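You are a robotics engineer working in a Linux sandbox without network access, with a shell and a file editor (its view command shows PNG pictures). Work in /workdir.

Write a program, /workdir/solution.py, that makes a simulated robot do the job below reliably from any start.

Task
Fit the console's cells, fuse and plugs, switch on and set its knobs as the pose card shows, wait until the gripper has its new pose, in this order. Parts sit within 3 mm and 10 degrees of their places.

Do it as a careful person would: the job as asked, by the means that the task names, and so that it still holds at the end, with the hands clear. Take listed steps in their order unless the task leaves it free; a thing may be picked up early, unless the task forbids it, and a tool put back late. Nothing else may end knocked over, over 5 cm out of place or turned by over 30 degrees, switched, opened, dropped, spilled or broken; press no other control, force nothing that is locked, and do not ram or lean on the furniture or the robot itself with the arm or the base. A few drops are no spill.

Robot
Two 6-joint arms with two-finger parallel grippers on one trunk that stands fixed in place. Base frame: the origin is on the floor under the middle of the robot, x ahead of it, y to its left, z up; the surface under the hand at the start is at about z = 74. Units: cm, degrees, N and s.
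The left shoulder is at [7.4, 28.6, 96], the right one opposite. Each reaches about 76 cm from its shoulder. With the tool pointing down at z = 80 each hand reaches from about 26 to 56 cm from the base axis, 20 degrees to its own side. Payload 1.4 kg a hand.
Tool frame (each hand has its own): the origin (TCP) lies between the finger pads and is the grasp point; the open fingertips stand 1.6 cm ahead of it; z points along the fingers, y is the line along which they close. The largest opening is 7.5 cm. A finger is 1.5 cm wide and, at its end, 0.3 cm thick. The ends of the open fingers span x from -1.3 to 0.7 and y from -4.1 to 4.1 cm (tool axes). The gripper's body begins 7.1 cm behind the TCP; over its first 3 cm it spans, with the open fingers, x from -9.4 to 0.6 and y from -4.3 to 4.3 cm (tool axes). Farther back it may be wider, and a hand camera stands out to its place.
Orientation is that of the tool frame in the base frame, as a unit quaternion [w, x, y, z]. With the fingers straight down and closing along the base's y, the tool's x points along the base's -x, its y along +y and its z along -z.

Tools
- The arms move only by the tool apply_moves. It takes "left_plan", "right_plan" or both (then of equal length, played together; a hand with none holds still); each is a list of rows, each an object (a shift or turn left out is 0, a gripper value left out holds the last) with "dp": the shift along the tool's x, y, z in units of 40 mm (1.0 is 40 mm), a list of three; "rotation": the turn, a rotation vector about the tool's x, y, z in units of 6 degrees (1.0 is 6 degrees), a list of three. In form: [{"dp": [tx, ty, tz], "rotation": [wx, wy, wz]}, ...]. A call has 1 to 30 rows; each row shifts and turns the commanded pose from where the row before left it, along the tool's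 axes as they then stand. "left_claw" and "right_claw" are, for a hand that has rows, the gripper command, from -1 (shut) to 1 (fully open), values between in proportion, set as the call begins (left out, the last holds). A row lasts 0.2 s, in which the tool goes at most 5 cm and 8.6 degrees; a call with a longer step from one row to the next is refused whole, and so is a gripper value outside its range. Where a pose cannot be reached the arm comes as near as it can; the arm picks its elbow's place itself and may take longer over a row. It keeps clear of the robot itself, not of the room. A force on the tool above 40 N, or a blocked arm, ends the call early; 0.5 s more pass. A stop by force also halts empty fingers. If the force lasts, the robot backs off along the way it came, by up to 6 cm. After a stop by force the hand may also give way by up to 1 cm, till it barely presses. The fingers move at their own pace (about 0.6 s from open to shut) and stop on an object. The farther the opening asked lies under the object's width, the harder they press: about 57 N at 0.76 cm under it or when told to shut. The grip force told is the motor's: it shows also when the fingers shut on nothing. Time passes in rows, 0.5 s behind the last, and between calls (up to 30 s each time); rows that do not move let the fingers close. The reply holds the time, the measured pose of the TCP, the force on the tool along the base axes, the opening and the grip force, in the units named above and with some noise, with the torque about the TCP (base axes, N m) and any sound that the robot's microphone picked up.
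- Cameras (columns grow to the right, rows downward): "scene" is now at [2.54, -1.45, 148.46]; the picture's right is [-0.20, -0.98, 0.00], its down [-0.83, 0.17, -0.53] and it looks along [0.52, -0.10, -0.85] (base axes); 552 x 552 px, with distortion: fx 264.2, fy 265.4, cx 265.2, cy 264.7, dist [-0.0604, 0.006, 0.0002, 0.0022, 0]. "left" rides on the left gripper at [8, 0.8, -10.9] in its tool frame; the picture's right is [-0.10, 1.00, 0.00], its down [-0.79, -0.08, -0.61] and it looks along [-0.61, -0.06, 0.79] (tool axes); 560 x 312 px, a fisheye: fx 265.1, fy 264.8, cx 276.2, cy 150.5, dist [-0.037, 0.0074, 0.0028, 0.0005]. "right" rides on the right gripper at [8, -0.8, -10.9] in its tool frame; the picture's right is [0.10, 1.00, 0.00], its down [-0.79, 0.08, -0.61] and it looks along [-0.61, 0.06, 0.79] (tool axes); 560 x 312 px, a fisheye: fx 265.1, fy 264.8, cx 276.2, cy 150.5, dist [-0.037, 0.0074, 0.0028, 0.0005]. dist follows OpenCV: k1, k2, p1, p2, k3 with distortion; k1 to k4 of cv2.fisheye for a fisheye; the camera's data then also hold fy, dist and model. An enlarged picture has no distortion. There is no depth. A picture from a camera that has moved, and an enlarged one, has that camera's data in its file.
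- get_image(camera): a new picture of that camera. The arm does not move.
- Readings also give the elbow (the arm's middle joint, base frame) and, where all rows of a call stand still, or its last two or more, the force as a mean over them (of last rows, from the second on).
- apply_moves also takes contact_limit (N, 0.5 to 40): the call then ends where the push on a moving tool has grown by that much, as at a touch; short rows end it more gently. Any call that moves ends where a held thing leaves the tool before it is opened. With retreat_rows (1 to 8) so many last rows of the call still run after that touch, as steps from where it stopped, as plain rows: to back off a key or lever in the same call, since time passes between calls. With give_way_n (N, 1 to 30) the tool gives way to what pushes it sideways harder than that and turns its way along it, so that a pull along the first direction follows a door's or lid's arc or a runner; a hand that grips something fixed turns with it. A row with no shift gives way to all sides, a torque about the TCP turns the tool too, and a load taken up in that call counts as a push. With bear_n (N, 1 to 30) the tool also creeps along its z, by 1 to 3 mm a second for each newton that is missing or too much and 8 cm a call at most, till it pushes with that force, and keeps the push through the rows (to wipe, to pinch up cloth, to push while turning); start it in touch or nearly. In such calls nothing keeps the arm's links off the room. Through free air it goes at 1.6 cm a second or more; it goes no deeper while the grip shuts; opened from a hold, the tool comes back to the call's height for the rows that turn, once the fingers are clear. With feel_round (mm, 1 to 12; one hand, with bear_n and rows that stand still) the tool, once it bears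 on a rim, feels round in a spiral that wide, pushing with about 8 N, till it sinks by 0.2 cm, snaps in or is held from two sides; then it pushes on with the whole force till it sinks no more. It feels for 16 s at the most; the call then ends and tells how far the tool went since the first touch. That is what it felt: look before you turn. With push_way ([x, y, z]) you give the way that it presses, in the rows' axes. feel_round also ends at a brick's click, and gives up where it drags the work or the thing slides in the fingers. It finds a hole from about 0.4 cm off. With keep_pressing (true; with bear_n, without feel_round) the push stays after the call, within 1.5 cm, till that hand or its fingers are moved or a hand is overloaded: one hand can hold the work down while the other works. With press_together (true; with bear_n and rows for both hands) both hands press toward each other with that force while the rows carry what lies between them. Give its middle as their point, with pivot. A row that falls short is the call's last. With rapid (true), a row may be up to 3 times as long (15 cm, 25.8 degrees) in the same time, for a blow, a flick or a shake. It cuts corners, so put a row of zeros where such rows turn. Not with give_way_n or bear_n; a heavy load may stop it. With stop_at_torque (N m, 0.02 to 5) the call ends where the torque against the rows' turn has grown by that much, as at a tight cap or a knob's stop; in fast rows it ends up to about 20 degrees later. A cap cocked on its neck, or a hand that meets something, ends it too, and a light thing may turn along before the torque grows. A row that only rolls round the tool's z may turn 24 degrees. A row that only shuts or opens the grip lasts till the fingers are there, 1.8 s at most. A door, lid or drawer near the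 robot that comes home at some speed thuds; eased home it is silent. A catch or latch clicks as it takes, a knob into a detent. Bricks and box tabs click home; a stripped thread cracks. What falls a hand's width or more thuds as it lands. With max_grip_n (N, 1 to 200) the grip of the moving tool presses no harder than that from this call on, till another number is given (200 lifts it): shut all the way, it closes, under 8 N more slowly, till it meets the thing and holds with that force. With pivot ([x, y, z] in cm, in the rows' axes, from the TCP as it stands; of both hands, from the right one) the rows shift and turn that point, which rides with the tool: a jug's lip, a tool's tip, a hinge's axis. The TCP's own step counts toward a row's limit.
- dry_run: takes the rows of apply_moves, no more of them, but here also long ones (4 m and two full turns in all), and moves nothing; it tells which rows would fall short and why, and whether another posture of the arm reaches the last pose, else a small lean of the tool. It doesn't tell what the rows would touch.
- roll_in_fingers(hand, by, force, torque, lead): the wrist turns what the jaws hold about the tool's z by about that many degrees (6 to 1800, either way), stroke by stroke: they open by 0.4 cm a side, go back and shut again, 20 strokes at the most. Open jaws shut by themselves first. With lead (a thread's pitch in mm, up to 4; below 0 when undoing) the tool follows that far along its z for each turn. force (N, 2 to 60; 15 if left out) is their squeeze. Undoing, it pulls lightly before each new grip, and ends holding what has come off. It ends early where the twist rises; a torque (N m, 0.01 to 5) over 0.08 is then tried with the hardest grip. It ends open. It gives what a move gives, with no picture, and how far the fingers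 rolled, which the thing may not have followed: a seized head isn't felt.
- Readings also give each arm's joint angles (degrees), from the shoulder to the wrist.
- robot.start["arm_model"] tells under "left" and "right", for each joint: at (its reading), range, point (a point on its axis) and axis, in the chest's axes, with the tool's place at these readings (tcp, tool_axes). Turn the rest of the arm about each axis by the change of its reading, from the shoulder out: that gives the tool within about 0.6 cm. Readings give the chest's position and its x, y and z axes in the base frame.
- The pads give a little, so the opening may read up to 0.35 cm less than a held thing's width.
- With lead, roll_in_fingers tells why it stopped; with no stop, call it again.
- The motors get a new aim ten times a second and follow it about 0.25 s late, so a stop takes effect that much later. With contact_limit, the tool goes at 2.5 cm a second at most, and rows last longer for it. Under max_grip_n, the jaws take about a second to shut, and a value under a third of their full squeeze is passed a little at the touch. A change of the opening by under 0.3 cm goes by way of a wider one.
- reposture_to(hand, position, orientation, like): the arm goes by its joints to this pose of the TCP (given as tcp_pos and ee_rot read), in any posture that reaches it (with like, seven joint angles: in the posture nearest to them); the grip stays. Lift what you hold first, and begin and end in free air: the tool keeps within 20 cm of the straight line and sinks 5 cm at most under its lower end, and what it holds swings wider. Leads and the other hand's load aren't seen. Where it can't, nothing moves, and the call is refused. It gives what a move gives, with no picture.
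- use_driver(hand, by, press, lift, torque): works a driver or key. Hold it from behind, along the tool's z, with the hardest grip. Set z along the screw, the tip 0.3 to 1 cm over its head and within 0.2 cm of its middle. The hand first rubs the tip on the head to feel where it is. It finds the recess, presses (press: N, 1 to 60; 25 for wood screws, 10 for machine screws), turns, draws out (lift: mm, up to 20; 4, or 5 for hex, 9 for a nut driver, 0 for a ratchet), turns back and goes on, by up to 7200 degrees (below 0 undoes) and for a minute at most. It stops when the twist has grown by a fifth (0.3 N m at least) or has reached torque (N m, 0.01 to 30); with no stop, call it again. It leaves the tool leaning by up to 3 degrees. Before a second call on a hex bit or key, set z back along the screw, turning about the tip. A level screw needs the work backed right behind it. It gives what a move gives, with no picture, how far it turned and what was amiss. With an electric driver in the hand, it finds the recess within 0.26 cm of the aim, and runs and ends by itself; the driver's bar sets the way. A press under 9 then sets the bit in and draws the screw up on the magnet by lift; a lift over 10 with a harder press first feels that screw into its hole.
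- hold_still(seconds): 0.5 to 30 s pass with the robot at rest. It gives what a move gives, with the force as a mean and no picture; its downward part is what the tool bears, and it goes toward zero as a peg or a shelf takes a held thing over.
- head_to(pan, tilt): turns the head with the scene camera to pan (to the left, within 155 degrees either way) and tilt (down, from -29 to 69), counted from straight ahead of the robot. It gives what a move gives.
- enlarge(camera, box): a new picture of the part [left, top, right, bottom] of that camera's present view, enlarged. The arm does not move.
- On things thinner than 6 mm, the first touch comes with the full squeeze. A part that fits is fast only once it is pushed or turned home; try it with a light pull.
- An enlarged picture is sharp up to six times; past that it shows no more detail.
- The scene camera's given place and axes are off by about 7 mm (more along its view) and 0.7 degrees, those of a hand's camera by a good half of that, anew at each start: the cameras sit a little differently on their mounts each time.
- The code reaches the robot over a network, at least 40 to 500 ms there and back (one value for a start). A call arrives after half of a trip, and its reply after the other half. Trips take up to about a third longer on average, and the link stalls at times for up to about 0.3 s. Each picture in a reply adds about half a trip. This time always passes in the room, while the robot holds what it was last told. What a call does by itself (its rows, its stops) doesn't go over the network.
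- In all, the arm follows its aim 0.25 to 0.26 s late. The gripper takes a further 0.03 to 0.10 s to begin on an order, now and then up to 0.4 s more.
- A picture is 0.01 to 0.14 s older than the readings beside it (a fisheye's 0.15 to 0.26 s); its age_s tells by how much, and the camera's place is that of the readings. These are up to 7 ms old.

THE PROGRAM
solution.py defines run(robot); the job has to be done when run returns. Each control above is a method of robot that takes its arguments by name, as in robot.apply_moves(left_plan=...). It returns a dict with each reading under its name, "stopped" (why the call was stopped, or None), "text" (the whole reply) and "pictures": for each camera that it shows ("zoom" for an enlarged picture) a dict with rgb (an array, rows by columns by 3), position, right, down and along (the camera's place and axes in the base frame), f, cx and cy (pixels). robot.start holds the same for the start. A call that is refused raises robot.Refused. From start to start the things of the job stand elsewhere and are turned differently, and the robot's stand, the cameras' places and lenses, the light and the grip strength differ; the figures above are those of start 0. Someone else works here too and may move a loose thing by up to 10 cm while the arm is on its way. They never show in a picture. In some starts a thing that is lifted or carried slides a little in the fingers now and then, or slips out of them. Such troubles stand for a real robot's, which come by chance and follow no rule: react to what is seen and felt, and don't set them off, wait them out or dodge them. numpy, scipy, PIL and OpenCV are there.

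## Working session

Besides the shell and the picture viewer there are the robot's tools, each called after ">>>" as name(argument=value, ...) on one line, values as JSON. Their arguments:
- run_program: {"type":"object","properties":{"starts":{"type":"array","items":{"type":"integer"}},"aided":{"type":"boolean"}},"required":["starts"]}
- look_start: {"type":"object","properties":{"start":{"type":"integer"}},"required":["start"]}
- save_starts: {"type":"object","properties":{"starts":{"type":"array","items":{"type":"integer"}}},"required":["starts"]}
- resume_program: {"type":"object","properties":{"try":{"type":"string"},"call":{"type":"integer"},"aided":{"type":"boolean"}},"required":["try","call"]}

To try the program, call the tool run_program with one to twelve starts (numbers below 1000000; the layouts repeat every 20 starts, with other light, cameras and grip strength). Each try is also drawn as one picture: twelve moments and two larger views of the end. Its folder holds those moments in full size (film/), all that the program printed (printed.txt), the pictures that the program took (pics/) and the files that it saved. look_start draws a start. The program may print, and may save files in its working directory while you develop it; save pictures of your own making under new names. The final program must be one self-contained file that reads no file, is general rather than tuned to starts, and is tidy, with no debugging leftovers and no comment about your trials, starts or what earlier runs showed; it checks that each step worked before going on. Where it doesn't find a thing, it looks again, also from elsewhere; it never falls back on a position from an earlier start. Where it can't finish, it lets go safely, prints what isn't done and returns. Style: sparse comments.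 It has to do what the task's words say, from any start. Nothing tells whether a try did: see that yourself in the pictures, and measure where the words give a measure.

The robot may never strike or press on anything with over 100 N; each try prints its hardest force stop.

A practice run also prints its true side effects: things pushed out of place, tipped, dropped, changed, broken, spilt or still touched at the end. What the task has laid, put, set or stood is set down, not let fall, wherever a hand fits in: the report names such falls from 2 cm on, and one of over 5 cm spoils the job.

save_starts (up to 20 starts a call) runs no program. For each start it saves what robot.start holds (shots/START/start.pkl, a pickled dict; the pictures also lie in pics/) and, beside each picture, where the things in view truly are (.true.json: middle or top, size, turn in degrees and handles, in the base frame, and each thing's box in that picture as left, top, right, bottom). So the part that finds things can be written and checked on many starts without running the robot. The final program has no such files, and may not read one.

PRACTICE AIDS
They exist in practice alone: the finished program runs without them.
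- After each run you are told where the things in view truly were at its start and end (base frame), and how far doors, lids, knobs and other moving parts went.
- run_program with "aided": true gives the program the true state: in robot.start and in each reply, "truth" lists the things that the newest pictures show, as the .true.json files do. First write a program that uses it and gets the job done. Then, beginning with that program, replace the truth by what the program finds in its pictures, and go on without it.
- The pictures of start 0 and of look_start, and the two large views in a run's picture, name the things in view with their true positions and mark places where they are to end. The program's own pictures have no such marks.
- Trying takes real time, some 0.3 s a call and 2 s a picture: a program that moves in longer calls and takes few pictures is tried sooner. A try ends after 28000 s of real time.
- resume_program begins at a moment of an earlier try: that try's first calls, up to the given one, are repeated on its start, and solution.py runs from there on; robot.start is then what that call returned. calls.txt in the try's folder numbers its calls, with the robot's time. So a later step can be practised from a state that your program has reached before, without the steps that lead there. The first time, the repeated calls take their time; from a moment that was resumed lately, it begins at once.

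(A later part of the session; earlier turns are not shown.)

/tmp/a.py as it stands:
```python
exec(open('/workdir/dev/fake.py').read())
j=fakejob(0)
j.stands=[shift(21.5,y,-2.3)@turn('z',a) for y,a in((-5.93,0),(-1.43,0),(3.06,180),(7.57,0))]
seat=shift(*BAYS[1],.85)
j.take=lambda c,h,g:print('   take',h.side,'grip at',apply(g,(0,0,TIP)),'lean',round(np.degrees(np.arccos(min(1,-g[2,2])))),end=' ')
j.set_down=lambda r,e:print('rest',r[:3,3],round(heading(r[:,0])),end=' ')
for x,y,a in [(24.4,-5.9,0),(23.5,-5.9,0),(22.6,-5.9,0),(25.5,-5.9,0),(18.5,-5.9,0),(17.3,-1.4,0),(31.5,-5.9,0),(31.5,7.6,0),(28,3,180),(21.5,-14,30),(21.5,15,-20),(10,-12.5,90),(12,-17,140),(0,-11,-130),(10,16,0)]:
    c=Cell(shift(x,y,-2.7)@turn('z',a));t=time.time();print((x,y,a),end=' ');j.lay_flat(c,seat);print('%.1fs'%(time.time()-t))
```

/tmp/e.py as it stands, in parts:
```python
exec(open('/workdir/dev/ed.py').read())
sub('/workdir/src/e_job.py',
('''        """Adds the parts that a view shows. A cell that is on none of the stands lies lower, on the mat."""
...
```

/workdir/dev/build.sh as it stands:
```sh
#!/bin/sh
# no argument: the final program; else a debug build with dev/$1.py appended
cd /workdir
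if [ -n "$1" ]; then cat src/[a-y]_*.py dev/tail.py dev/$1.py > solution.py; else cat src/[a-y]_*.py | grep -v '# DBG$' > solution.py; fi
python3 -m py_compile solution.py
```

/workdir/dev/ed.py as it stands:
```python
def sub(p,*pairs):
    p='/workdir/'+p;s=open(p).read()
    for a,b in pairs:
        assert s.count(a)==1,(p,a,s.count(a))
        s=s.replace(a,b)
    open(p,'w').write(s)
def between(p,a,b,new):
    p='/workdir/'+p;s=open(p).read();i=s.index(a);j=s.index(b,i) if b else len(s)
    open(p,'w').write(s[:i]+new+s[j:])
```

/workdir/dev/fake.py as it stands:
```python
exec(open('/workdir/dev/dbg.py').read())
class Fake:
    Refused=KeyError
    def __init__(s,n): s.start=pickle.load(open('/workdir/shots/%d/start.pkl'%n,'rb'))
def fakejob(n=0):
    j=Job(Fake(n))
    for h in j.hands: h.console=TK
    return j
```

```bash
cd /workdir; sed -i "s#'/workdir/src/#'src/#" /tmp/e.py; python3 /tmp/e.py; python3 /tmp/a.py; grep -l "heard: pop" runs/*/log.txt; grep -B12 -A6 "heard: pop" $(grep -l "heard: pop" runs/*/log.txt) | cut -c1-170; grep -h "blocked" runs/020*/log.txt | cut -c1-250 | head -8
```

```text
(24.4, -5.9, 0)    take right grip at [ 0.7   0.   -0.35] lean 0 rest [ 10.  -12.5  -2.7] 90 0.2s
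(23.5, -5.9, 0)    take right grip at [ 1.3   0.   -0.35] lean 0 rest [ 10.  -12.5  -2.7] 90 0.2s
(22.6, -5.9, 0)    take right grip at [-0.7   0.   -0.35] lean 0 rest [ 10.  -12.5  -2.7] 90 0.2s
(25.5, -5.9, 0)    take right grip at [ 0.    0.   -0.35] lean 0 rest [ 10.  -12.5  -2.7] 90 0.2s
(18.5, -5.9, 0)    take right grip at [ 0.    0.   -0.35] lean 0 rest [ 10.  -12.5  -2.7] 90 0.2s
(17.3, -1.4, 0)    take right grip at [ 1.3   0.   -0.35] lean 0 rest [ 10.  -12.5  -2.7] 90 0.2s
(31.5, -5.9, 0)    take right grip at [ 0.    0.   -0.35] lean 0 rest [ 10.  -12.5  -2.7] 90 0.2s
(31.5, 7.6, 0)    take right grip at [ 0.    0.   -0.35] lean 0 rest [ 10.  -12.5  -2.7] 90 0.2s
(28, 3, 180)    take right grip at [ 0.    0.   -0.35] lean 0 rest [ 10.  -12.5  -2.7] 90 0.3s
(21.5, -14, 30)    take right grip at [ 0.    0.   -0.35] lean 0 rest [ 10.  -12.5  -2.7] 90 0.2s
(21.5, 15, -20)    take right grip at [ 0.    0.   -0.35] lean 0 rest [ 10.  -12.5  -2.7] 90 0.2s
(10, -12.5, 90)    take right grip at [ 0.    0.   -0.35] lean 0 rest [ 10.  -12.5  -2.7] 90 0.2s
(12, -17, 140)    take right grip at [ 0.    0.   -0.35] lean 0 rest [ 10.  -12.5  -2.7] 90 0.3s
(0, -11, -130)    take right grip at [ 0.7   0.   -0.35] lean 3 rest [ 10.  -12.5  -2.7] 90 0.4s
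(10, 16, 0)    take right grip at [ 0.    0.   -0.35] lean 3 rest [ 10.  -12.5  -2.7] 90 0.4s
runs/019_start20/log.txt
    recheck blue plug 100 113 100 114 [ 0.01  0.07  0.08  2.68 -0.05 -0.52]
  guide [-0.01  0.01 -0.13] [-0.27 -0.47  0.01] (167, 0.99)
    nudge [ 0.    1.26 -1.03  0.3   0.    0.  ] err [-0.02 -0.62  0.    0.09 -0.   -0.02] F [ 2.68 -1.14  0.9 ]
  down [ 0.28 -0.09 -1.35 -0.4  -0.86 -0.03] [ 2.68 -1.14  0.9 ]
    nudge [ 0.   -0.    2.34 -1.8   0.    0.  ] err [-0.02 -0.5   0.05 -0.32 -0.   -0.05] F [1.2  0.21 2.1 ]
  down [ 0.32 -0.1  -0.68 -0.47 -1.08 -0.03] [1.2  0.21 2.1 ]
    nudge [ 0.    1.21 -0.87  0.84  0.    0.  ] err [ 0.03 -0.21 -1.14  0.52 -0.    0.05] F [ 1.69 -0.71  1.1 ]
    odd [ 0.    0.21  1.14 -0.52  0.    0.  ]
  down [ 0.33 -0.1  -0.68 -0.37 -0.85 -0.04] [ 1.69 -0.71  1.1 ]
  press 6 [ 0.09  0.   -0.48 -0.05 -0.33  0.02] [ 1.14 -0.28  5.9 ]
  press 12 [ 0.04  0.03 -0.33  0.03 -0.06  0.  ] [ 1.    0.14 11.05]
  press 18 [-0.02  0.    0.07  0.01  0.19  0.02] [ 1.35 -0.71 18.21]
   >> call 451 apply_moves  ['heard: pop']
    recheck blue plug 100 113 96 114 [0.06 0.04 0.14 0.19 0.08 0.24]
  guide [ 0.52 -0.2  -2.57] [-0.39 -1.08 -0.01] (179, 0.99)
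    nudge [ 0.   -1.46  5.73 -3.32  0.    0.  ] err [ 0.09 -1.26  1.31 -1.46 -0.09 -0.02] F [-1.41  1.14  0.  ]
    odd [ 0.    1.26 -1.31  1.46  0.    0.  ]
    recheck blue plug 99 113 97 114 [ 0.03  0.03  0.12  0.04  0.37 -0.29]
  guide [-0.39  0.16 -0.92] [-0.01  0.39  0.02] (175, 0.99)
   >> call 252 apply_moves stopped in row 7 (left hand): the arm was blocked; the commanded pose is now the measured one ['heard: snap', 'stopped in row 7 (left hand): the arm was blocked; the commanded pose is now the measured one']
   >> call 296 apply_moves stopped in row 8 (right hand): the arm was blocked; the commanded pose is now the measured one ['heard: snap', 'stopped in row 8 (right hand): the arm was blocked; the commanded pose is now the measured one']
   >> call 298 apply_moves stopped in row 13 (right hand): the arm was blocked; the commanded pose is now the measured one ['stopped in row 13 (right hand): the arm was blocked; the commanded pose is now the measured one']
   >> call 335 apply_moves stopped in row 7 (right hand): the arm was blocked; the commanded pose is now the measured one ['heard: snap', 'stopped in row 7 (right hand): the arm was blocked; the commanded pose is now the measured one']
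   >> call 337 apply_moves stopped in row 13 (right hand): the arm was blocked; the commanded pose is now the measured one ['stopped in row 13 (right hand): the arm was blocked; the commanded pose is now the measured one']
   >> call 242 apply_moves stopped in row 7 (left hand): the arm was blocked; the commanded pose is now the measured one ['stopped in row 7 (left hand): the arm was blocked; the commanded pose is now the measured one']
   >> call 300 apply_moves stopped in row 8 (right hand): the arm was blocked; the commanded pose is now the measured one ['heard: snap', 'stopped in row 8 (right hand): the arm was blocked; the commanded pose is now the measured one']
   >> call 278 apply_moves stopped in row 9 (right hand): the arm was blocked; the commanded pose is now the measured one ['heard: snap', 'stopped in row 9 (right hand): the arm was blocked; the commanded pose is now the measured one']
```

```bash
cd /workdir; dev/build.sh full
```

```text
(no output)
```

>>> run_program(starts=[29,32,33,34,35,36,37,38,39,40,41,42])

```text
start 29: the program ran to its end; ended at 824 s after 570 calls; force stops 0; side effects: none; picture: runs/021_start29/film.png
truly, at the start (base frame, cm): console cell middle [39.3, -26.6, 76.0], turned -135.0 degrees; console cell middle [36.1, -23.4, 76.0], turned 45.0 degrees; console cell middle [32.9, -20.2, 76.0], turned -135.0 degrees; console cell middle [29.8, -17.0, 76.0], turned -135.0 degrees; red servo plug middle [53.1, -17.3, 76.4], turned -135.0 degrees; yellow servo plug middle [47.2, -23.3, 76.4], turned -135.0 degrees; green servo plug middle [56.1, -14.4, 76.4], turned -135.0 degrees; blue servo plug middle [50.1, -20.3, 76.4], turned -135.0 degrees; trainer arm middle [77.9, 5.5, 77.9], turned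 45.0 degrees; console switch middle [38.0, -12.1, 78.7], turned to -12.0 degrees (shut -12.0, open 12.0); claw dial middle [41.9, -8.4, 79.4], turned to 54.0 degrees (shut 0.0, open 270.0); roll dial middle [46.2, -4.2, 79.4], turned to 135.0 degrees (shut 0.0, open 270.0); blue wiping cloth middle [34.4, -46.8, 75.4], its own corners [[35.5, -63.6, 74.1], [49.1, -50.3, 74.1], [32.1, -31.7, 74.1], [20.5, -42.4, 74.1]], 45% lying open; lift dial middle [50.4, 0.1, 79.4], turned to 0.0 degrees (shut 0.0, open 270.0); servo console middle [49.1, -6.0, 77.3], turned -135.0 degrees; pan dial middle [54.7, 4.3, 79.4], turned to 54.0 degrees (shut 0.0, open 270.0)
truly, at the end (base frame, cm): console cell middle [45.2, -17.6, 79.2], turned -135.0 degrees; console cell middle [42.9, -15.3, 79.3], turned -136.0 degrees; console cell middle [47.7, -10.5, 79.2], turned -135.0 degrees; console cell middle [50.0, -12.8, 79.2], turned -135.0 degrees; console fuse middle [58.0, 1.9, 79.3], turned -135.0 degrees; red servo plug middle [61.0, -0.6, 79.8], turned -135.0 degrees; yellow servo plug middle [58.6, -3.1, 79.8], turned -136.0 degrees; green servo plug middle [56.2, -5.4, 79.8], turned -135.0 degrees; blue servo plug middle [53.8, -7.8, 79.8], turned -135.0 degrees; trainer arm middle [77.9, 5.5, 77.9], turned 45.0 degrees; blue wiping cloth middle [34.4, -46.8, 75.4], its own corners [[35.5, -63.6, 74.1], [49.1, -50.3, 74.1], [32.1, -31.7, 74.1], [20.5, -42.4, 74.1]], 45% lying open; console switch middle [38.0, -12.1, 78.7], turned to 12.0 degrees (shut -12.0, open 12.0); claw dial middle [41.9, -8.4, 79.4], turned to 188.3 degrees (shut 0.0, open 270.0); pan dial middle [54.7, 4.3, 79.4], turned to 161.1 degrees (shut 0.0, open 270.0); lift dial middle [50.4, 0.1, 79.4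], turned to 136.5 degrees (shut 0.0, open 270.0); roll dial middle [46.2, -4.2, 79.4], turned to 215.0 degrees (shut 0.0, open 270.0)
truly, parts that move: console switch turns from -12 (shut) to 12 (open) degrees: -12 at the start, -12 to 12 on the way, 12 at the end; claw dial turns from 0 (shut) to 270 (open) degrees: 54 at the start, 53.7 to 188.3 on the way, 188.3 at the end; roll dial turns from 0 (shut) to 270 (open) degrees: 135 at the start, 135 to 215 on the way, 215 at the end; lift dial turns from 0 (shut) to 270 (open) degrees: 0 at the start, 0 to 136.5 on the way, 136.5 at the end; pan dial turns from 0 (shut) to 270 (open) degrees: 54 at the start, 53.8 to 161.1 on the way, 161.1 at the end; trainer turntable turns from -68 (shut) to 68 (open) degrees: 40.5 at the start, 40.5 to 40.5 on the way, 40.5 at the end
Done.

start 32: the program ran to its end; ended at 606 s after 552 calls; force stops 0; side effects: none; picture: runs/021_start32/film.png
truly, at the start (base frame, cm): console cell middle [39.3, -26.6, 76.0], turned -135.0 degrees; console cell middle [36.1, -23.4, 76.0], turned 45.0 degrees; console cell middle [32.9, -20.2, 76.0], turned -135.0 degrees; console cell middle [29.8, -17.0, 76.0], turned -135.0 degrees; console fuse middle [60.1, 10.6, 75.9], turned -135.0 degrees; red servo plug middle [53.1, -17.3, 76.4], turned -135.0 degrees; yellow servo plug middle [47.2, -23.3, 76.4], turned -135.0 degrees; green servo plug middle [56.1, -14.4, 76.4], turned -135.0 degrees; blue servo plug middle [50.1, -20.3, 76.4], turned -135.0 degrees; trainer arm middle [77.9, 5.5, 77.9], turned 45.0 degrees; console switch middle [38.0, -12.1, 78.7], turned to -12.0 degrees (shut -12.0, open 12.0); claw dial middle [41.9, -8.4, 79.4],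 turned to 54.0 degrees (shut 0.0, open 270.0); roll dial middle [46.2, -4.2, 79.4], turned to 135.0 degrees (shut 0.0, open 270.0); lift dial middle [50.4, 0.1, 79.4], turned to 0.0 degrees (shut 0.0, open 270.0); blue wiping cloth middle [34.4, -46.8, 75.4], its own corners [[35.5, -63.6, 74.1], [49.1, -50.3, 74.1], [32.1, -31.7, 74.1], [20.5, -42.4, 74.1]], 45% lying open; servo console middle [49.1, -6.0, 77.3], turned -135.0 degrees
truly, at the end (base frame, cm): console cell middle [45.2, -17.6, 79.2], turned -135.0 degrees; console cell middle [42.8, -15.3, 79.3], turned -135.0 degrees; console cell middle [47.6, -10.5, 79.2], turned -135.0 degrees; console cell middle [50.0, -12.8, 79.2], turned -135.0 degrees; console fuse middle [58.0, 1.8, 79.3], turned -135.0 degrees; red servo plug middle [61.0, -0.7, 79.8], turned -135.0 degrees; yellow servo plug middle [58.6, -3.1, 79.8], turned -135.0 degrees; green servo plug middle [56.2, -5.5, 79.8], turned -135.0 degrees; blue servo plug middle [53.8, -7.9, 79.8], turned -135.0 degrees; trainer arm middle [77.9, 5.5, 77.9], turned 45.0 degrees; blue wiping cloth middle [34.4, -46.8, 75.4], its own corners [[35.5, -63.6, 74.1], [49.1, -50.3, 74.1], [32.1, -31.7, 74.1], [20.5, -42.4, 74.1]], 45% lying open; console switch middle [38.0, -12.1, 78.7], turned to 12.0 degrees (shut -12.0, open 12.0); claw dial middle [41.9, -8.4, 79.4], turned to 187.8 degrees (shut 0.0, open 270.0); pan dial middle [54.6, 4.3, 79.4], turned to 160.5 degrees (shut 0.0, open 270.0); lift dial middle [50.4, 0.1, 79.4], turned to 134.4 degrees (shut 0.0, open 270.0); roll dial middle [46.2, -4.2, 79.4], turned to 215.1 degrees (shut 0.0, open 270.0)
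truly, parts that move: console switch turns from -12 (shut) to 12 (open) degrees: -12 at the start, -12 to 12 on the way, 12 at the end; claw dial turns from 0 (shut) to 270 (open) degrees: 54 at the start, 52.8 to 187.8 on the way, 187.8 at the end; roll dial turns from 0 (shut) to 270 (open) degrees: 135 at the start, 135 to 215.1 on the way, 215.1 at the end; lift dial turns from 0 (shut) to 270 (open) degrees: 0 at the start, 0 to 134.4 on the way, 134.4 at the end; pan dial turns from 0 (shut) to 270 (open) degrees: 54 at the start, 53.8 to 160.5 on the way, 160.5 at the end
Done.

start 33: the program ran to its end; ended at 644 s after 562 calls; force stops 0; side effects: none; picture: runs/021_start33/film.png
truly, at the start (base frame, cm): console cell middle [39.3, -26.6, 76.0], turned -135.0 degrees; console cell middle [36.1, -23.4, 76.0], turned 45.0 degrees; console cell middle [32.9, -20.2, 76.0], turned -135.0 degrees; console cell middle [29.8, -17.0, 76.0], turned -135.0 degrees; red servo plug middle [53.1, -17.3, 76.4], turned -135.0 degrees; yellow servo plug middle [47.2, -23.3, 76.4], turned -135.0 degrees; green servo plug middle [56.1, -14.4, 76.4], turned -135.0 degrees; blue servo plug middle [50.1, -20.3, 76.4], turned -135.0 degrees; trainer arm middle [77.9, 5.5, 77.9], turned 45.0 degrees; console switch middle [38.0, -12.1, 78.7], turned to -12.0 degrees (shut -12.0, open 12.0); claw dial middle [41.9, -8.4, 79.4], turned to 54.0 degrees (shut 0.0, open 270.0); roll dial middle [46.2, -4.2, 79.4], turned to 135.0 degrees (shut 0.0, open 270.0); lift dial middle [50.4, 0.1, 79.4], turned to 0.0 degrees (shut 0.0, open 270.0); blue wiping cloth middle [34.4, -46.8, 75.4], its own corners [[35.5, -63.6, 74.1], [49.1, -50.3, 74.1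], [32.1, -31.7, 74.1], [20.5, -42.4, 74.1]], 45% lying open; servo console middle [49.1, -6.0, 77.3], turned -135.0 degrees; pan dial middle [54.7, 4.3, 79.4], turned to 54.0 degrees (shut 0.0, open 270.0)
truly, at the end (base frame, cm): console cell middle [45.2, -17.6, 79.2], turned -135.0 degrees; console cell middle [42.9, -15.3, 79.2], turned -135.0 degrees; console cell middle [47.7, -10.5, 79.2], turned -135.0 degrees; console cell middle [50.0, -12.8, 79.2], turned -135.0 degrees; console fuse middle [58.0, 1.9, 79.3], turned -135.0 degrees; red servo plug middle [61.0, -0.6, 79.8], turned -135.0 degrees; yellow servo plug middle [58.6, -3.1, 79.8], turned -135.0 degrees; green servo plug middle [56.2, -5.4, 79.8], turned -135.0 degrees; blue servo plug middle [53.8, -7.8, 79.8], turned -134.0 degrees; trainer arm middle [77.9, 5.5, 77.9], turned 45.0 degrees; blue wiping cloth middle [34.4, -46.8, 75.4], its own corners [[35.5, -63.6, 74.1], [49.1, -50.3, 74.1], [32.1, -31.7, 74.1], [20.5, -42.4, 74.1]], 45% lying open; console switch middle [38.0, -12.1, 78.7], turned to 12.0 degrees (shut -12.0, open 12.0); claw dial middle [41.9, -8.4, 79.4], turned to 187.6 degrees (shut 0.0, open 270.0); pan dial middle [54.7, 4.3, 79.4], turned to 161.1 degrees (shut 0.0, open 270.0); lift dial middle [50.4, 0.1, 79.4], turned to 133.3 degrees (shut 0.0, open 270.0); roll dial middle [46.2, -4.2, 79.4], turned to 215.2 degrees (shut 0.0, open 270.0)
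truly, parts that move: console switch turns from -12 (shut) to 12 (open) degrees: -12 at the start, -12 to 12 on the way, 12 at the end; claw dial turns from 0 (shut) to 270 (open) degrees: 54 at the start, 53.2 to 187.6 on the way, 187.6 at the end; roll dial turns from 0 (shut) to 270 (open) degrees: 135 at the start, 135 to 215.2 on the way, 215.2 at the end; lift dial turns from 0 (shut) to 270 (open) degrees: 0 at the start, 0 to 133.4 on the way, 133.3 at the end; pan dial turns from 0 (shut) to 270 (open) degrees: 54 at the start, 54 to 161.1 on the way, 161.1 at the end; trainer turntable turns from -68 (shut) to 68 (open) degrees: 40.5 at the start, 40.5 to 40.5 on the way, 40.5 at the end
Done.

start 34: the program ran to its end; ended at 814 s after 588 calls; force stops 0; side effects: none; picture: runs/021_start34/film.png
truly, at the start (base frame, cm): console cell middle [39.3, -26.6, 76.0], turned -135.0 degrees; console cell middle [36.1, -23.4, 76.0], turned 45.0 degrees; console cell middle [32.9, -20.2, 76.0], turned -135.0 degrees; console cell middle [29.8, -17.0, 76.0], turned -135.0 degrees; console fuse middle [60.1, 10.6, 75.9], turned -135.0 degrees; red servo plug middle [53.1, -17.3, 76.4], turned -135.0 degrees; yellow servo plug middle [47.2, -23.3, 76.4], turned -135.0 degrees; green servo plug middle [56.1, -14.4, 76.4], turned -135.0 degrees; blue servo plug middle [50.1, -20.3, 76.4], turned -135.0 degrees; trainer arm middle [77.9, 5.5, 77.9], turned 45.0 degrees; claw dial middle [41.9, -8.4, 79.4], turned to 54.0 degrees (shut 0.0, open 270.0); console switch middle [38.0, -12.1, 78.7], turned to -12.0 degrees (shut -12.0, open 12.0); roll dial middle [46.2, -4.2, 79.4], turned to 135.0 degrees (shut 0.0, open 270.0);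 lift dial middle [50.4, 0.1, 79.4], turned to 0.0 degrees (shut 0.0, open 270.0); servo console middle [49.1, -6.0, 77.3], turned -135.0 degrees; blue wiping cloth middle [34.4, -46.8, 75.4], its own corners [[35.5, -63.6, 74.1], [49.1, -50.3, 74.1], [32.1, -31.7, 74.1], [20.5, -42.4, 74.1]], 45% lying open
truly, at the end (base frame, cm): console cell middle [45.2, -17.6, 79.2], turned -135.0 degrees; console cell middle [42.8, -15.3, 79.2], turned -135.0 degrees; console cell middle [47.7, -10.5, 79.2], turned -135.0 degrees; console cell middle [50.0, -12.8, 79.2], turned -135.0 degrees; console fuse middle [58.0, 1.8, 79.3], turned -135.0 degrees; red servo plug middle [61.0, -0.7, 79.8], turned -135.0 degrees; yellow servo plug middle [58.6, -3.1, 79.8], turned -135.0 degrees; green servo plug middle [56.2, -5.5, 79.8], turned -134.0 degrees; blue servo plug middle [53.8, -7.9, 79.8], turned -135.0 degrees; trainer arm middle [77.9, 5.5, 77.9], turned 45.0 degrees; blue wiping cloth middle [34.4, -46.8, 75.4], its own corners [[35.5, -63.6, 74.1], [49.1, -50.3, 74.1], [32.1, -31.7, 74.1], [20.5, -42.4, 74.1]], 45% lying open; console switch middle [38.0, -12.1, 78.7], turned to 12.0 degrees (shut -12.0, open 12.0); claw dial middle [41.9, -8.4, 79.4], turned to 187.5 degrees (shut 0.0, open 270.0); pan dial middle [54.7, 4.3, 79.4], turned to 160.8 degrees (shut 0.0, open 270.0); lift dial middle [50.4, 0.1, 79.4], turned to 134.7 degrees (shut 0.0, open 270.0); roll dial middle [46.2, -4.2, 79.4], turned to 214.9 degrees (shut 0.0, open 270.0)
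truly, parts that move: claw dial turns from 0 (shut) to 270 (open) degrees: 54 at the start, 53.3 to 187.6 on the way, 187.5 at the end; console switch turns from -12 (shut) to 12 (open) degrees: -12 at the start, -12 to 12 on the way, 12 at the end; roll dial turns from 0 (shut) to 270 (open) degrees: 135 at the start, 135 to 215 on the way, 214.9 at the end; lift dial turns from 0 (shut) to 270 (open) degrees: 0 at the start, 0 to 134.7 on the way, 134.7 at the end; pan dial turns from 0 (shut) to 270 (open) degrees: 54 at the start, 53.7 to 160.9 on the way, 160.8 at the end
Done.

start 35: the program ran to its end; ended at 646 s after 568 calls; force stops 0; side effects: none; picture: runs/021_start35/film.png
truly, at the start (base frame, cm): console cell middle [39.3, -26.6, 76.0], turned -135.0 degrees; console cell middle [36.1, -23.4, 76.0], turned 45.0 degrees; console cell middle [32.9, -20.2, 76.0], turned -135.0 degrees; console cell middle [29.8, -17.0, 76.0], turned -135.0 degrees; console fuse middle [60.1, 10.6, 75.9], turned -135.0 degrees; red servo plug middle [53.1, -17.3, 76.4], turned -135.0 degrees; yellow servo plug middle [47.2, -23.3, 76.4], turned -135.0 degrees; green servo plug middle [56.1, -14.4, 76.4], turned -135.0 degrees; blue servo plug middle [50.1, -20.3, 76.4], turned -135.0 degrees; trainer arm middle [77.9, 5.5, 77.9], turned 45.0 degrees; blue wiping cloth middle [34.4, -46.8, 75.4], its own corners [[35.5, -63.6, 74.1], [49.1, -50.3, 74.1], [32.1, -31.7, 74.1], [20.5, -42.4, 74.1]], 45% lying open; claw dial middle [41.9, -8.4, 79.4], turned to 54.0 degrees (shut 0.0, open 270.0); console switch middle [38.0, -12.1, 78.7], turned to -12.0 degrees (shut -12.0, open 12.0); roll dial middle [46.2, -4.2, 79.4], turned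 to 135.0 degrees (shut 0.0, open 270.0); lift dial middle [50.4, 0.1, 79.4], turned to 0.0 degrees (shut 0.0, open 270.0); servo console middle [49.1, -6.0, 77.3], turned -135.0 degrees
truly, at the end (base frame, cm): console cell middle [45.2, -17.6, 79.2], turned -135.0 degrees; console cell middle [42.9, -15.3, 79.2], turned -135.0 degrees; console cell middle [47.7, -10.5, 79.2], turned -135.0 degrees; console cell middle [50.0, -12.8, 79.2], turned -135.0 degrees; console fuse middle [58.0, 1.9, 79.3], turned -135.0 degrees; red servo plug middle [61.0, -0.7, 79.8], turned -135.0 degrees; yellow servo plug middle [58.6, -3.0, 79.8], turned -136.0 degrees; green servo plug middle [56.2, -5.5, 79.8], turned -135.0 degrees; blue servo plug middle [53.8, -7.9, 79.8], turned -135.0 degrees; trainer arm middle [77.9, 5.5, 77.9], turned 45.0 degrees; blue wiping cloth middle [34.4, -46.8, 75.4], its own corners [[35.5, -63.6, 74.1], [49.1, -50.3, 74.1], [32.1, -31.7, 74.1], [20.5, -42.4, 74.1]], 45% lying open; console switch middle [38.0, -12.1, 78.7], turned to 12.0 degrees (shut -12.0, open 12.0); claw dial middle [41.9, -8.4, 79.4], turned to 188.6 degrees (shut 0.0, open 270.0); pan dial middle [54.7, 4.3, 79.4], turned to 161.1 degrees (shut 0.0, open 270.0); lift dial middle [50.4, 0.1, 79.4], turned to 132.3 degrees (shut 0.0, open 270.0); roll dial middle [46.2, -4.2, 79.4], turned to 215.2 degrees (shut 0.0, open 270.0)
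truly, parts that move: claw dial turns from 0 (shut) to 270 (open) degrees: 54 at the start, 53.9 to 188.6 on the way, 188.6 at the end; console switch turns from -12 (shut) to 12 (open) degrees: -12 at the start, -12 to 12 on the way, 12 at the end; roll dial turns from 0 (shut) to 270 (open) degrees: 135 at the start, 135 to 215.3 on the way, 215.2 at the end; lift dial turns from 0 (shut) to 270 (open) degrees: 0 at the start, 0 to 132.5 on the way, 132.3 at the end; pan dial turns from 0 (shut) to 270 (open) degrees: 54 at the start, 53.4 to 161.2 on the way, 161.1 at the end; trainer turntable turns from -68 (shut) to 68 (open) degrees: 40.5 at the start, 40.5 to 40.5 on the way, 40.5 at the end
Done.

start 36: the program ran to its end; ended at 637 s after 564 calls; force stops 0; side effects: none; picture: runs/021_start36/film.png
truly, at the start (base frame, cm): console cell middle [39.3, -26.6, 76.0], turned -135.0 degrees; console cell middle [36.1, -23.4, 76.0], turned 45.0 degrees; console cell middle [32.9, -20.2, 76.0], turned -135.0 degrees; console cell middle [29.8, -17.0, 76.0], turned -135.0 degrees; console fuse middle [60.1, 10.6, 75.9], turned -135.0 degrees; red servo plug middle [53.1, -17.3, 76.4], turned -135.0 degrees; yellow servo plug middle [47.2, -23.3, 76.4], turned -135.0 degrees; green servo plug middle [56.1, -14.4, 76.4], turned -135.0 degrees; blue servo plug middle [50.1, -20.3, 76.4], turned -135.0 degrees; trainer arm middle [77.9, 5.5, 77.9], turned 45.0 degrees; console switch middle [38.0, -12.1, 78.7], turned to -12.0 degrees (shut -12.0, open 12.0); claw dial middle [41.9, -8.4, 79.4], turned to 54.0 degrees (shut 0.0, open 270.0); roll dial middle [46.2, -4.2, 79.4], turned to 135.0 degrees (shut 0.0, open 270.0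); lift dial middle [50.4, 0.1, 79.4], turned to 0.0 degrees (shut 0.0, open 270.0); servo console middle [49.1, -6.0, 77.3], turned -135.0 degrees; pan dial middle [54.7, 4.3, 79.4], turned to 54.0 degrees (shut 0.0, open 270.0)
truly, at the end (base frame, cm): console cell middle [45.2, -17.6, 79.2], turned -135.0 degrees; console cell middle [42.9, -15.3, 79.2], turned -135.0 degrees; console cell middle [47.7, -10.5, 79.2], turned -135.0 degrees; console cell middle [50.0, -12.8, 79.2], turned -135.0 degrees; console fuse middle [58.0, 1.8, 79.3], turned -135.0 degrees; red servo plug middle [61.0, -0.6, 79.8], turned -135.0 degrees; yellow servo plug middle [58.6, -3.0, 79.8], turned -135.0 degrees; green servo plug middle [56.2, -5.5, 79.8], turned -135.0 degrees; blue servo plug middle [53.8, -7.8, 79.8], turned -135.0 degrees; trainer arm middle [77.9, 5.5, 77.9], turned 45.0 degrees; blue wiping cloth middle [34.4, -46.8, 75.4], its own corners [[35.5, -63.6, 74.1], [49.1, -50.3, 74.1], [32.1, -31.7, 74.1], [20.5, -42.4, 74.1]], 45% lying open; console switch middle [38.0, -12.1, 78.7], turned to 12.0 degrees (shut -12.0, open 12.0); claw dial middle [41.9, -8.4, 79.4], turned to 188.9 degrees (shut 0.0, open 270.0); pan dial middle [54.7, 4.3, 79.4], turned to 161.3 degrees (shut 0.0, open 270.0); lift dial middle [50.4, 0.1, 79.4], turned to 137.1 degrees (shut 0.0, open 270.0); roll dial middle [46.2, -4.2, 79.4], turned to 214.7 degrees (shut 0.0, open 270.0)
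truly, parts that move: console switch turns from -12 (shut) to 12 (open) degrees: -12 at the start, -12 to 12 on the way, 12 at the end; claw dial turns from 0 (shut) to 270 (open) degrees: 54 at the start, 54 to 188.9 on the way, 188.9 at the end; roll dial turns from 0 (shut) to 270 (open) degrees: 135 at the start, 135 to 214.8 on the way, 214.7 at the end; lift dial turns from 0 (shut) to 270 (open) degrees: 0 at the start, 0 to 137.1 on the way, 137.1 at the end; pan dial turns from 0 (shut) to 270 (open) degrees: 54 at the start, 54 to 161.3 on the way, 161.3 at the end; trainer turntable turns from -68 (shut) to 68 (open) degrees: 40.5 at the start, 40.5 to 40.5 on the way, 40.5 at the end
Done.

start 37: the program ran to its end; ended at 636 s after 550 calls; force stops 0; side effects: none; picture: runs/021_start37/film.png
truly, at the start (base frame, cm): console cell middle [39.3, -26.6, 76.0], turned -135.0 degrees; console cell middle [36.1, -23.4, 76.0], turned 45.0 degrees; console cell middle [32.9, -20.2, 76.0], turned -135.0 degrees; console cell middle [29.8, -17.0, 76.0], turned -135.0 degrees; console fuse middle [60.1, 10.6, 75.9], turned -135.0 degrees; red servo plug middle [53.1, -17.3, 76.4], turned -135.0 degrees; yellow servo plug middle [47.2, -23.3, 76.4], turned -135.0 degrees; green servo plug middle [56.1, -14.4, 76.4], turned -135.0 degrees; blue servo plug middle [50.1, -20.3, 76.4], turned -135.0 degrees; trainer arm middle [77.9, 5.5, 77.9], turned 45.0 degrees; console switch middle [38.0, -12.1, 78.7], turned to -12.0 degrees (shut -12.0, open 12.0); claw dial middle [41.9, -8.4, 79.4], turned to 54.0 degrees (shut 0.0, open 270.0); roll dial middle [46.2, -4.2, 79.4], turned to 135.0 degrees (shut 0.0, open 270.0); lift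 dial middle [50.4, 0.1, 79.4], turned to 0.0 degrees (shut 0.0, open 270.0); blue wiping cloth middle [34.4, -46.8, 75.4], its own corners [[35.5, -63.6, 74.1], [49.1, -50.3, 74.1], [32.1, -31.7, 74.1], [20.5, -42.4, 74.1]], 45% lying open; servo console middle [49.1, -6.0, 77.3], turned -135.0 degrees
truly, at the end (base frame, cm): console cell middle [45.2, -17.6, 79.2], turned -135.0 degrees; console cell middle [42.9, -15.3, 79.3], turned -135.0 degrees; console cell middle [47.7, -10.5, 79.2], turned -136.0 degrees; console cell middle [50.0, -12.8, 79.2], turned -135.0 degrees; console fuse middle [58.0, 1.8, 79.3], turned -135.0 degrees; red servo plug middle [61.0, -0.7, 79.8], turned -136.0 degrees; yellow servo plug middle [58.6, -3.1, 79.8], turned -135.0 degrees; green servo plug middle [56.2, -5.5, 79.8], turned -135.0 degrees; blue servo plug middle [53.8, -7.9, 79.8], turned -135.0 degrees; trainer arm middle [77.9, 5.5, 77.9], turned 45.0 degrees; blue wiping cloth middle [34.4, -46.8, 75.4], its own corners [[35.5, -63.6, 74.1], [49.1, -50.3, 74.1], [32.1, -31.7, 74.1], [20.5, -42.4, 74.1]], 45% lying open; console switch middle [38.0, -12.1, 78.7], turned to 12.0 degrees (shut -12.0, open 12.0); claw dial middle [41.9, -8.4, 79.4], turned to 188.4 degrees (shut 0.0, open 270.0); pan dial middle [54.7, 4.3, 79.4], turned to 161.0 degrees (shut 0.0, open 270.0); lift dial middle [50.4, 0.1, 79.4], turned to 133.7 degrees (shut 0.0, open 270.0); roll dial middle [46.2, -4.2, 79.4], turned to 215.3 degrees (shut 0.0, open 270.0)
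truly, parts that move: console switch turns from -12 (shut) to 12 (open) degrees: -12 at the start, -12 to 12 on the way, 12 at the end; claw dial turns from 0 (shut) to 270 (open) degrees: 54 at the start, 54 to 188.4 on the way, 188.4 at the end; roll dial turns from 0 (shut) to 270 (open) degrees: 135 at the start, 135 to 215.4 on the way, 215.3 at the end; lift dial turns from 0 (shut) to 270 (open) degrees: 0 at the start, 0 to 133.8 on the way, 133.7 at the end; pan dial turns from 0 (shut) to 270 (open) degrees: 54 at the start, 53.2 to 161 on the way, 161 at the end
Done.

start 38: the program ran to its end; ended at 606 s after 562 calls; force stops 0; side effects: none; picture: runs/021_start38/film.png
truly, at the start (base frame, cm): console cell middle [39.3, -26.6, 76.0], turned -135.0 degrees; console cell middle [36.1, -23.4, 76.0], turned 45.0 degrees; console cell middle [32.9, -20.2, 76.0], turned -135.0 degrees; console cell middle [29.8, -17.0, 76.0], turned -135.0 degrees; console fuse middle [60.1, 10.6, 75.9], turned -135.0 degrees; red servo plug middle [53.1, -17.3, 76.4], turned -135.0 degrees; yellow servo plug middle [47.2, -23.3, 76.4], turned -135.0 degrees; green servo plug middle [56.1, -14.4, 76.4], turned -135.0 degrees; blue servo plug middle [50.1, -20.3, 76.4], turned -135.0 degrees; trainer arm middle [77.9, 5.5, 77.9], turned 45.0 degrees; claw dial middle [41.9, -8.4, 79.4], turned to 54.0 degrees (shut 0.0, open 270.0); console switch middle [38.0, -12.1, 78.7], turned to -12.0 degrees (shut -12.0, open 12.0); roll dial middle [46.2, -4.2, 79.4], turned to 135.0 degrees (shut 0.0, open 270.0); lift dial middle [50.4, 0.1, 79.4], turned to 0.0 degrees (shut 0.0, open 270.0); servo console middle [49.1, -6.0, 77.3], turned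 -135.0 degrees; pan dial middle [54.7, 4.3, 79.4], turned to 54.0 degrees (shut 0.0, open 270.0)
truly, at the end (base frame, cm): console cell middle [45.2, -17.6, 79.2], turned -135.0 degrees; console cell middle [42.9, -15.3, 79.3], turned -135.0 degrees; console cell middle [47.7, -10.5, 79.2], turned -135.0 degrees; console cell middle [50.0, -12.8, 79.2], turned -135.0 degrees; console fuse middle [58.0, 1.8, 79.3], turned -135.0 degrees; red servo plug middle [61.0, -0.7, 79.8], turned -135.0 degrees; yellow servo plug middle [58.6, -3.0, 79.8], turned -136.0 degrees; green servo plug middle [56.2, -5.5, 79.8], turned -135.0 degrees; blue servo plug middle [53.8, -7.8, 79.8], turned -134.0 degrees; trainer arm middle [77.9, 5.5, 77.9], turned 45.0 degrees; blue wiping cloth middle [34.4, -46.8, 75.4], its own corners [[35.5, -63.6, 74.1], [49.1, -50.3, 74.1], [32.1, -31.7, 74.1], [20.5, -42.4, 74.1]], 45% lying open; console switch middle [38.0, -12.1, 78.7], turned to 12.0 degrees (shut -12.0, open 12.0); claw dial middle [41.9, -8.4, 79.4], turned to 189.4 degrees (shut 0.0, open 270.0); pan dial middle [54.7, 4.3, 79.4], turned to 161.3 degrees (shut 0.0, open 270.0); lift dial middle [50.4, 0.1, 79.4], turned to 137.4 degrees (shut 0.0, open 270.0); roll dial middle [46.2, -4.2, 79.4], turned to 215.0 degrees (shut 0.0, open 270.0)
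truly, parts that move: claw dial turns from 0 (shut) to 270 (open) degrees: 54 at the start, 54 to 189.4 on the way, 189.4 at the end; console switch turns from -12 (shut) to 12 (open) degrees: -12 at the start, -12 to 12 on the way, 12 at the end; roll dial turns from 0 (shut) to 270 (open) degrees: 135 at the start, 135 to 215 on the way, 215 at the end; lift dial turns from 0 (shut) to 270 (open) degrees: 0 at the start, 0 to 137.4 on the way, 137.4 at the end; pan dial turns from 0 (shut) to 270 (open) degrees: 54 at the start, 53.4 to 161.3 on the way, 161.3 at the end; trainer turntable turns from -68 (shut) to 68 (open) degrees: 40.5 at the start, 40.5 to 40.5 on the way, 40.5 at the end
Done.

start 39: the program ran to its end; ended at 575 s after 548 calls; force stops 0; side effects: none; picture: runs/021_start39/film.png
truly, at the start (base frame, cm): console cell middle [39.3, -26.6, 76.0], turned -135.0 degrees; console cell middle [36.1, -23.4, 76.0], turned 45.0 degrees; console cell middle [32.9, -20.2, 76.0], turned -135.0 degrees; console cell middle [29.8, -17.0, 76.0], turned -135.0 degrees; console fuse middle [60.1, 10.6, 75.9], turned -135.0 degrees; red servo plug middle [53.1, -17.3, 76.4], turned -135.0 degrees; yellow servo plug middle [47.2, -23.3, 76.4], turned -135.0 degrees; green servo plug middle [56.1, -14.4, 76.4], turned -135.0 degrees; blue servo plug middle [50.1, -20.3, 76.4], turned -135.0 degrees; trainer arm middle [77.9, 5.5, 77.9], turned 45.0 degrees; claw dial middle [41.9, -8.4, 79.4], turned to 54.0 degrees (shut 0.0, open 270.0); console switch middle [38.0, -12.1, 78.7], turned to -12.0 degrees (shut -12.0, open 12.0); roll dial middle [46.2, -4.2, 79.4], turned to 135.0 degrees (shut 0.0, open 270.0); lift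 dial middle [50.4, 0.1, 79.4], turned to 0.0 degrees (shut 0.0, open 270.0); blue wiping cloth middle [34.4, -46.8, 75.4], its own corners [[35.5, -63.6, 74.1], [49.1, -50.3, 74.1], [32.1, -31.7, 74.1], [20.5, -42.4, 74.1]], 45% lying open; servo console middle [49.1, -6.0, 77.3], turned -135.0 degrees
truly, at the end (base frame, cm): console cell middle [45.2, -17.6, 79.2], turned -135.0 degrees; console cell middle [42.8, -15.3, 79.2], turned -135.0 degrees; console cell middle [47.7, -10.5, 79.2], turned -135.0 degrees; console cell middle [50.0, -12.8, 79.2], turned -135.0 degrees; console fuse middle [58.0, 1.9, 79.3], turned -135.0 degrees; red servo plug middle [61.0, -0.7, 79.8], turned -135.0 degrees; yellow servo plug middle [58.6, -3.1, 79.8], turned -136.0 degrees; green servo plug middle [56.2, -5.5, 79.8], turned -135.0 degrees; blue servo plug middle [53.8, -7.9, 79.8], turned -135.0 degrees; trainer arm middle [77.9, 5.5, 77.9], turned 45.0 degrees; blue wiping cloth middle [34.4, -46.8, 75.4], its own corners [[35.5, -63.6, 74.1], [49.1, -50.3, 74.1], [32.1, -31.7, 74.1], [20.5, -42.4, 74.1]], 45% lying open; console switch middle [38.0, -12.1, 78.7], turned to 12.0 degrees (shut -12.0, open 12.0); claw dial middle [41.9, -8.4, 79.4], turned to 188.2 degrees (shut 0.0, open 270.0); pan dial middle [54.7, 4.3, 79.4], turned to 160.5 degrees (shut 0.0, open 270.0); lift dial middle [50.4, 0.1, 79.4], turned to 134.6 degrees (shut 0.0, open 270.0); roll dial middle [46.2, -4.2, 79.4], turned to 213.9 degrees (shut 0.0, open 270.0)
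truly, parts that move: claw dial turns from 0 (shut) to 270 (open) degrees: 54 at the start, 53.5 to 188.2 on the way, 188.2 at the end; console switch turns from -12 (shut) to 12 (open) degrees: -12 at the start, -12 to 12 on the way, 12 at the end; roll dial turns from 0 (shut) to 270 (open) degrees: 135 at the start, 135 to 213.9 on the way, 213.9 at the end; lift dial turns from 0 (shut) to 270 (open) degrees: 0 at the start, 0 to 134.7 on the way, 134.6 at the end; pan dial turns from 0 (shut) to 270 (open) degrees: 54 at the start, 54 to 160.6 on the way, 160.5 at the end
Done.

start 40: the program ran to its end; ended at 818 s after 624 calls; force stops 0; side effects: none; picture: runs/021_start40/film.png
truly, at the start (base frame, cm): console cell middle [39.3, -26.6, 76.0], turned -135.0 degrees; console cell middle [36.1, -23.4, 76.0], turned 45.0 degrees; console cell middle [32.9, -20.2, 76.0], turned -135.0 degrees; console cell middle [29.8, -17.0, 76.0], turned -135.0 degrees; console fuse middle [60.1, 10.6, 75.9], turned -135.0 degrees; red servo plug middle [53.1, -17.3, 76.4], turned -135.0 degrees; yellow servo plug middle [47.2, -23.3, 76.4], turned -135.0 degrees; green servo plug middle [56.1, -14.4, 76.4], turned -135.0 degrees; blue servo plug middle [50.1, -20.3, 76.4], turned -135.0 degrees; trainer arm middle [77.9, 5.5, 77.9], turned 45.0 degrees; claw dial middle [41.9, -8.4, 79.4], turned to 54.0 degrees (shut 0.0, open 270.0); console switch middle [38.0, -12.1, 78.7], turned to -12.0 degrees (shut -12.0, open 12.0); roll dial middle [46.2, -4.2, 79.4], turned to 135.0 degrees (shut 0.0, open 270.0); blue wiping cloth middle [34.4, -46.8, 75.4], its own corners [[35.5, -63.6, 74.1], [49.1, -50.3, 74.1], [32.1, -31.7, 74.1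], [20.5, -42.4, 74.1]], 45% lying open; lift dial middle [50.4, 0.1, 79.4], turned to 0.0 degrees (shut 0.0, open 270.0); servo console middle [49.1, -6.0, 77.3], turned -135.0 degrees
truly, at the end (base frame, cm): console cell middle [45.2, -17.6, 79.2], turned -135.0 degrees; console cell middle [42.9, -15.3, 79.2], turned -135.0 degrees; console cell middle [47.7, -10.5, 79.2], turned -135.0 degrees; console cell middle [50.0, -12.8, 79.2], turned -135.0 degrees; console fuse middle [58.0, 1.9, 79.3], turned -135.0 degrees; red servo plug middle [61.0, -0.6, 79.8], turned -135.0 degrees; yellow servo plug middle [58.6, -3.1, 79.8], turned -136.0 degrees; green servo plug middle [56.3, -5.4, 79.8], turned -135.0 degrees; blue servo plug middle [53.8, -7.8, 79.8], turned -135.0 degrees; trainer arm middle [77.9, 5.5, 77.9], turned 45.0 degrees; blue wiping cloth middle [34.4, -46.8, 75.4], its own corners [[35.5, -63.6, 74.1], [49.1, -50.3, 74.1], [32.1, -31.7, 74.1], [20.5, -42.4, 74.1]], 45% lying open; console switch middle [38.0, -12.1, 78.7], turned to 12.0 degrees (shut -12.0, open 12.0); claw dial middle [41.9, -8.4, 79.4], turned to 188.6 degrees (shut 0.0, open 270.0); pan dial middle [54.7, 4.3, 79.4], turned to 161.6 degrees (shut 0.0, open 270.0); lift dial middle [50.4, 0.1, 79.4], turned to 137.7 degrees (shut 0.0, open 270.0); roll dial middle [46.2, -4.2, 79.4], turned to 214.9 degrees (shut 0.0, open 270.0)
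truly, parts that move: claw dial turns from 0 (shut) to 270 (open) degrees: 54 at the start, 53.9 to 188.6 on the way, 188.6 at the end; console switch turns from -12 (shut) to 12 (open) degrees: -12 at the start, -12 to 12 on the way, 12 at the end; roll dial turns from 0 (shut) to 270 (open) degrees: 135 at the start, 135 to 215 on the way, 214.9 at the end; lift dial turns from 0 (shut) to 270 (open) degrees: 0 at the start, 0 to 137.7 on the way, 137.7 at the end; pan dial turns from 0 (shut) to 270 (open) degrees: 54 at the start, 54 to 161.6 on the way, 161.6 at the end
Done.

start 41: the program ran to its end; ended at 706 s after 606 calls; force stops 0; side effects: none; picture: runs/021_start41/film.png
truly, at the start (base frame, cm): console cell middle [39.3, -26.6, 76.0], turned -135.0 degrees; console cell middle [36.1, -23.4, 76.0], turned 45.0 degrees; console cell middle [32.9, -20.2, 76.0], turned -135.0 degrees; console cell middle [29.8, -17.0, 76.0], turned -135.0 degrees; red servo plug middle [53.1, -17.3, 76.4], turned -135.0 degrees; yellow servo plug middle [47.2, -23.3, 76.4], turned -135.0 degrees; green servo plug middle [56.1, -14.4, 76.4], turned -135.0 degrees; blue servo plug middle [50.1, -20.3, 76.4], turned -135.0 degrees; trainer arm middle [77.9, 5.5, 77.9], turned 45.0 degrees; claw dial middle [41.9, -8.4, 79.4], turned to 54.0 degrees (shut 0.0, open 270.0); console switch middle [38.0, -12.1, 78.7], turned to -12.0 degrees (shut -12.0, open 12.0); roll dial middle [46.2, -4.2, 79.4], turned to 135.0 degrees (shut 0.0, open 270.0); blue wiping cloth middle [34.4, -46.8, 75.4], its own corners [[35.5, -63.6, 74.1], [49.1, -50.3, 74.1], [32.1, -31.7, 74.1], [20.5, -42.4, 74.1]], 45% lying open; lift dial middle [50.4,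 0.1, 79.4], turned to 0.0 degrees (shut 0.0, open 270.0); servo console middle [49.1, -6.0, 77.3], turned -135.0 degrees; pan dial middle [54.7, 4.3, 79.4], turned to 54.0 degrees (shut 0.0, open 270.0)
truly, at the end (base frame, cm): console cell middle [45.2, -17.6, 79.2], turned -135.0 degrees; console cell middle [42.9, -15.3, 79.2], turned -135.0 degrees; console cell middle [47.7, -10.5, 79.2], turned -135.0 degrees; console cell middle [50.0, -12.8, 79.2], turned -135.0 degrees; console fuse middle [58.0, 1.9, 79.3], turned -135.0 degrees; red servo plug middle [61.0, -0.6, 79.8], turned -135.0 degrees; yellow servo plug middle [58.6, -3.0, 79.8], turned -136.0 degrees; green servo plug middle [56.2, -5.4, 79.8], turned -135.0 degrees; blue servo plug middle [53.8, -7.8, 79.8], turned -135.0 degrees; trainer arm middle [77.9, 5.5, 77.9], turned 45.0 degrees; blue wiping cloth middle [34.4, -46.8, 75.4], its own corners [[35.5, -63.6, 74.1], [49.1, -50.3, 74.1], [32.1, -31.7, 74.1], [20.5, -42.4, 74.1]], 45% lying open; console switch middle [38.0, -12.1, 78.7], turned to 12.0 degrees (shut -12.0, open 12.0); claw dial middle [41.9, -8.4, 79.4], turned to 188.5 degrees (shut 0.0, open 270.0); pan dial middle [54.7, 4.3, 79.4], turned to 160.5 degrees (shut 0.0, open 270.0); lift dial middle [50.4, 0.1, 79.4], turned to 134.1 degrees (shut 0.0, open 270.0); roll dial middle [46.2, -4.2, 79.4], turned to 215.4 degrees (shut 0.0, open 270.0)
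truly, parts that move: claw dial turns from 0 (shut) to 270 (open) degrees: 54 at the start, 53.8 to 188.5 on the way, 188.5 at the end; console switch turns from -12 (shut) to 12 (open) degrees: -12 at the start, -12 to 12 on the way, 12 at the end; roll dial turns from 0 (shut) to 270 (open) degrees: 135 at the start, 135 to 215.5 on the way, 215.4 at the end; lift dial turns from 0 (shut) to 270 (open) degrees: 0 at the start, 0 to 134.2 on the way, 134.1 at the end; pan dial turns from 0 (shut) to 270 (open) degrees: 54 at the start, 53.4 to 160.6 on the way, 160.5 at the end; trainer turntable turns from -68 (shut) to 68 (open) degrees: 40.5 at the start, 40.5 to 40.5 on the way, 40.5 at the end
Done.

start 42: the program ran to its end; ended at 597 s after 564 calls; force stops 0; side effects: none; picture: runs/021_start42/film.png
truly, at the start (base frame, cm): console cell middle [39.3, -26.6, 76.0], turned -135.0 degrees; console cell middle [36.1, -23.4, 76.0], turned 45.0 degrees; console cell middle [32.9, -20.2, 76.0], turned -135.0 degrees; console cell middle [29.8, -17.0, 76.0], turned -135.0 degrees; console fuse middle [60.1, 10.6, 75.9], turned -135.0 degrees; red servo plug middle [53.1, -17.3, 76.4], turned -135.0 degrees; yellow servo plug middle [47.2, -23.3, 76.4], turned -135.0 degrees; green servo plug middle [56.1, -14.4, 76.4], turned -135.0 degrees; blue servo plug middle [50.1, -20.3, 76.4], turned -135.0 degrees; trainer arm middle [77.9, 5.5, 77.9], turned 45.0 degrees; claw dial middle [41.9, -8.4, 79.4], turned to 54.0 degrees (shut 0.0, open 270.0); console switch middle [38.0, -12.1, 78.7], turned to -12.0 degrees (shut -12.0, open 12.0); roll dial middle [46.2, -4.2, 79.4], turned to 135.0 degrees (shut 0.0, open 270.0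); lift dial middle [50.4, 0.1, 79.4], turned to 0.0 degrees (shut 0.0, open 270.0); servo console middle [49.1, -6.0, 77.3], turned -135.0 degrees; pan dial middle [54.7, 4.3, 79.4], turned to 54.0 degrees (shut 0.0, open 270.0)
truly, at the end (base frame, cm): console cell middle [45.2, -17.6, 79.2], turned -135.0 degrees; console cell middle [42.8, -15.3, 79.3], turned -135.0 degrees; console cell middle [47.7, -10.5, 79.2], turned -135.0 degrees; console cell middle [50.0, -12.8, 79.2], turned -135.0 degrees; console fuse middle [58.0, 1.9, 79.3], turned -135.0 degrees; red servo plug middle [61.0, -0.7, 79.8], turned -135.0 degrees; yellow servo plug middle [58.6, -3.1, 79.8], turned -135.0 degrees; green servo plug middle [56.2, -5.5, 79.8], turned -135.0 degrees; blue servo plug middle [53.8, -7.9, 79.8], turned -134.0 degrees; trainer arm middle [77.9, 5.5, 77.9], turned 45.0 degrees; blue wiping cloth middle [34.4, -46.8, 75.4], its own corners [[35.5, -63.6, 74.1], [49.1, -50.3, 74.1], [32.1, -31.7, 74.1], [20.5, -42.4, 74.1]], 45% lying open; console switch middle [38.0, -12.1, 78.7], turned to 12.0 degrees (shut -12.0, open 12.0); claw dial middle [41.9, -8.4, 79.4], turned to 188.2 degrees (shut 0.0, open 270.0); pan dial middle [54.7, 4.3, 79.4], turned to 161.4 degrees (shut 0.0, open 270.0); lift dial middle [50.4, 0.1, 79.4], turned to 133.6 degrees (shut 0.0, open 270.0); roll dial middle [46.2, -4.2, 79.4], turned to 214.7 degrees (shut 0.0, open 270.0)
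truly, parts that move: claw dial turns from 0 (shut) to 270 (open) degrees: 54 at the start, 53.9 to 188.2 on the way, 188.2 at the end; console switch turns from -12 (shut) to 12 (open) degrees: -12 at the start, -12 to 12 on the way, 12 at the end; roll dial turns from 0 (shut) to 270 (open) degrees: 135 at the start, 135 to 214.8 on the way, 214.7 at the end; lift dial turns from 0 (shut) to 270 (open) degrees: 0 at the start, 0 to 133.7 on the way, 133.6 at the end; pan dial turns from 0 (shut) to 270 (open) degrees: 54 at the start, 53.3 to 161.5 on the way, 161.4 at the end
Done.
```

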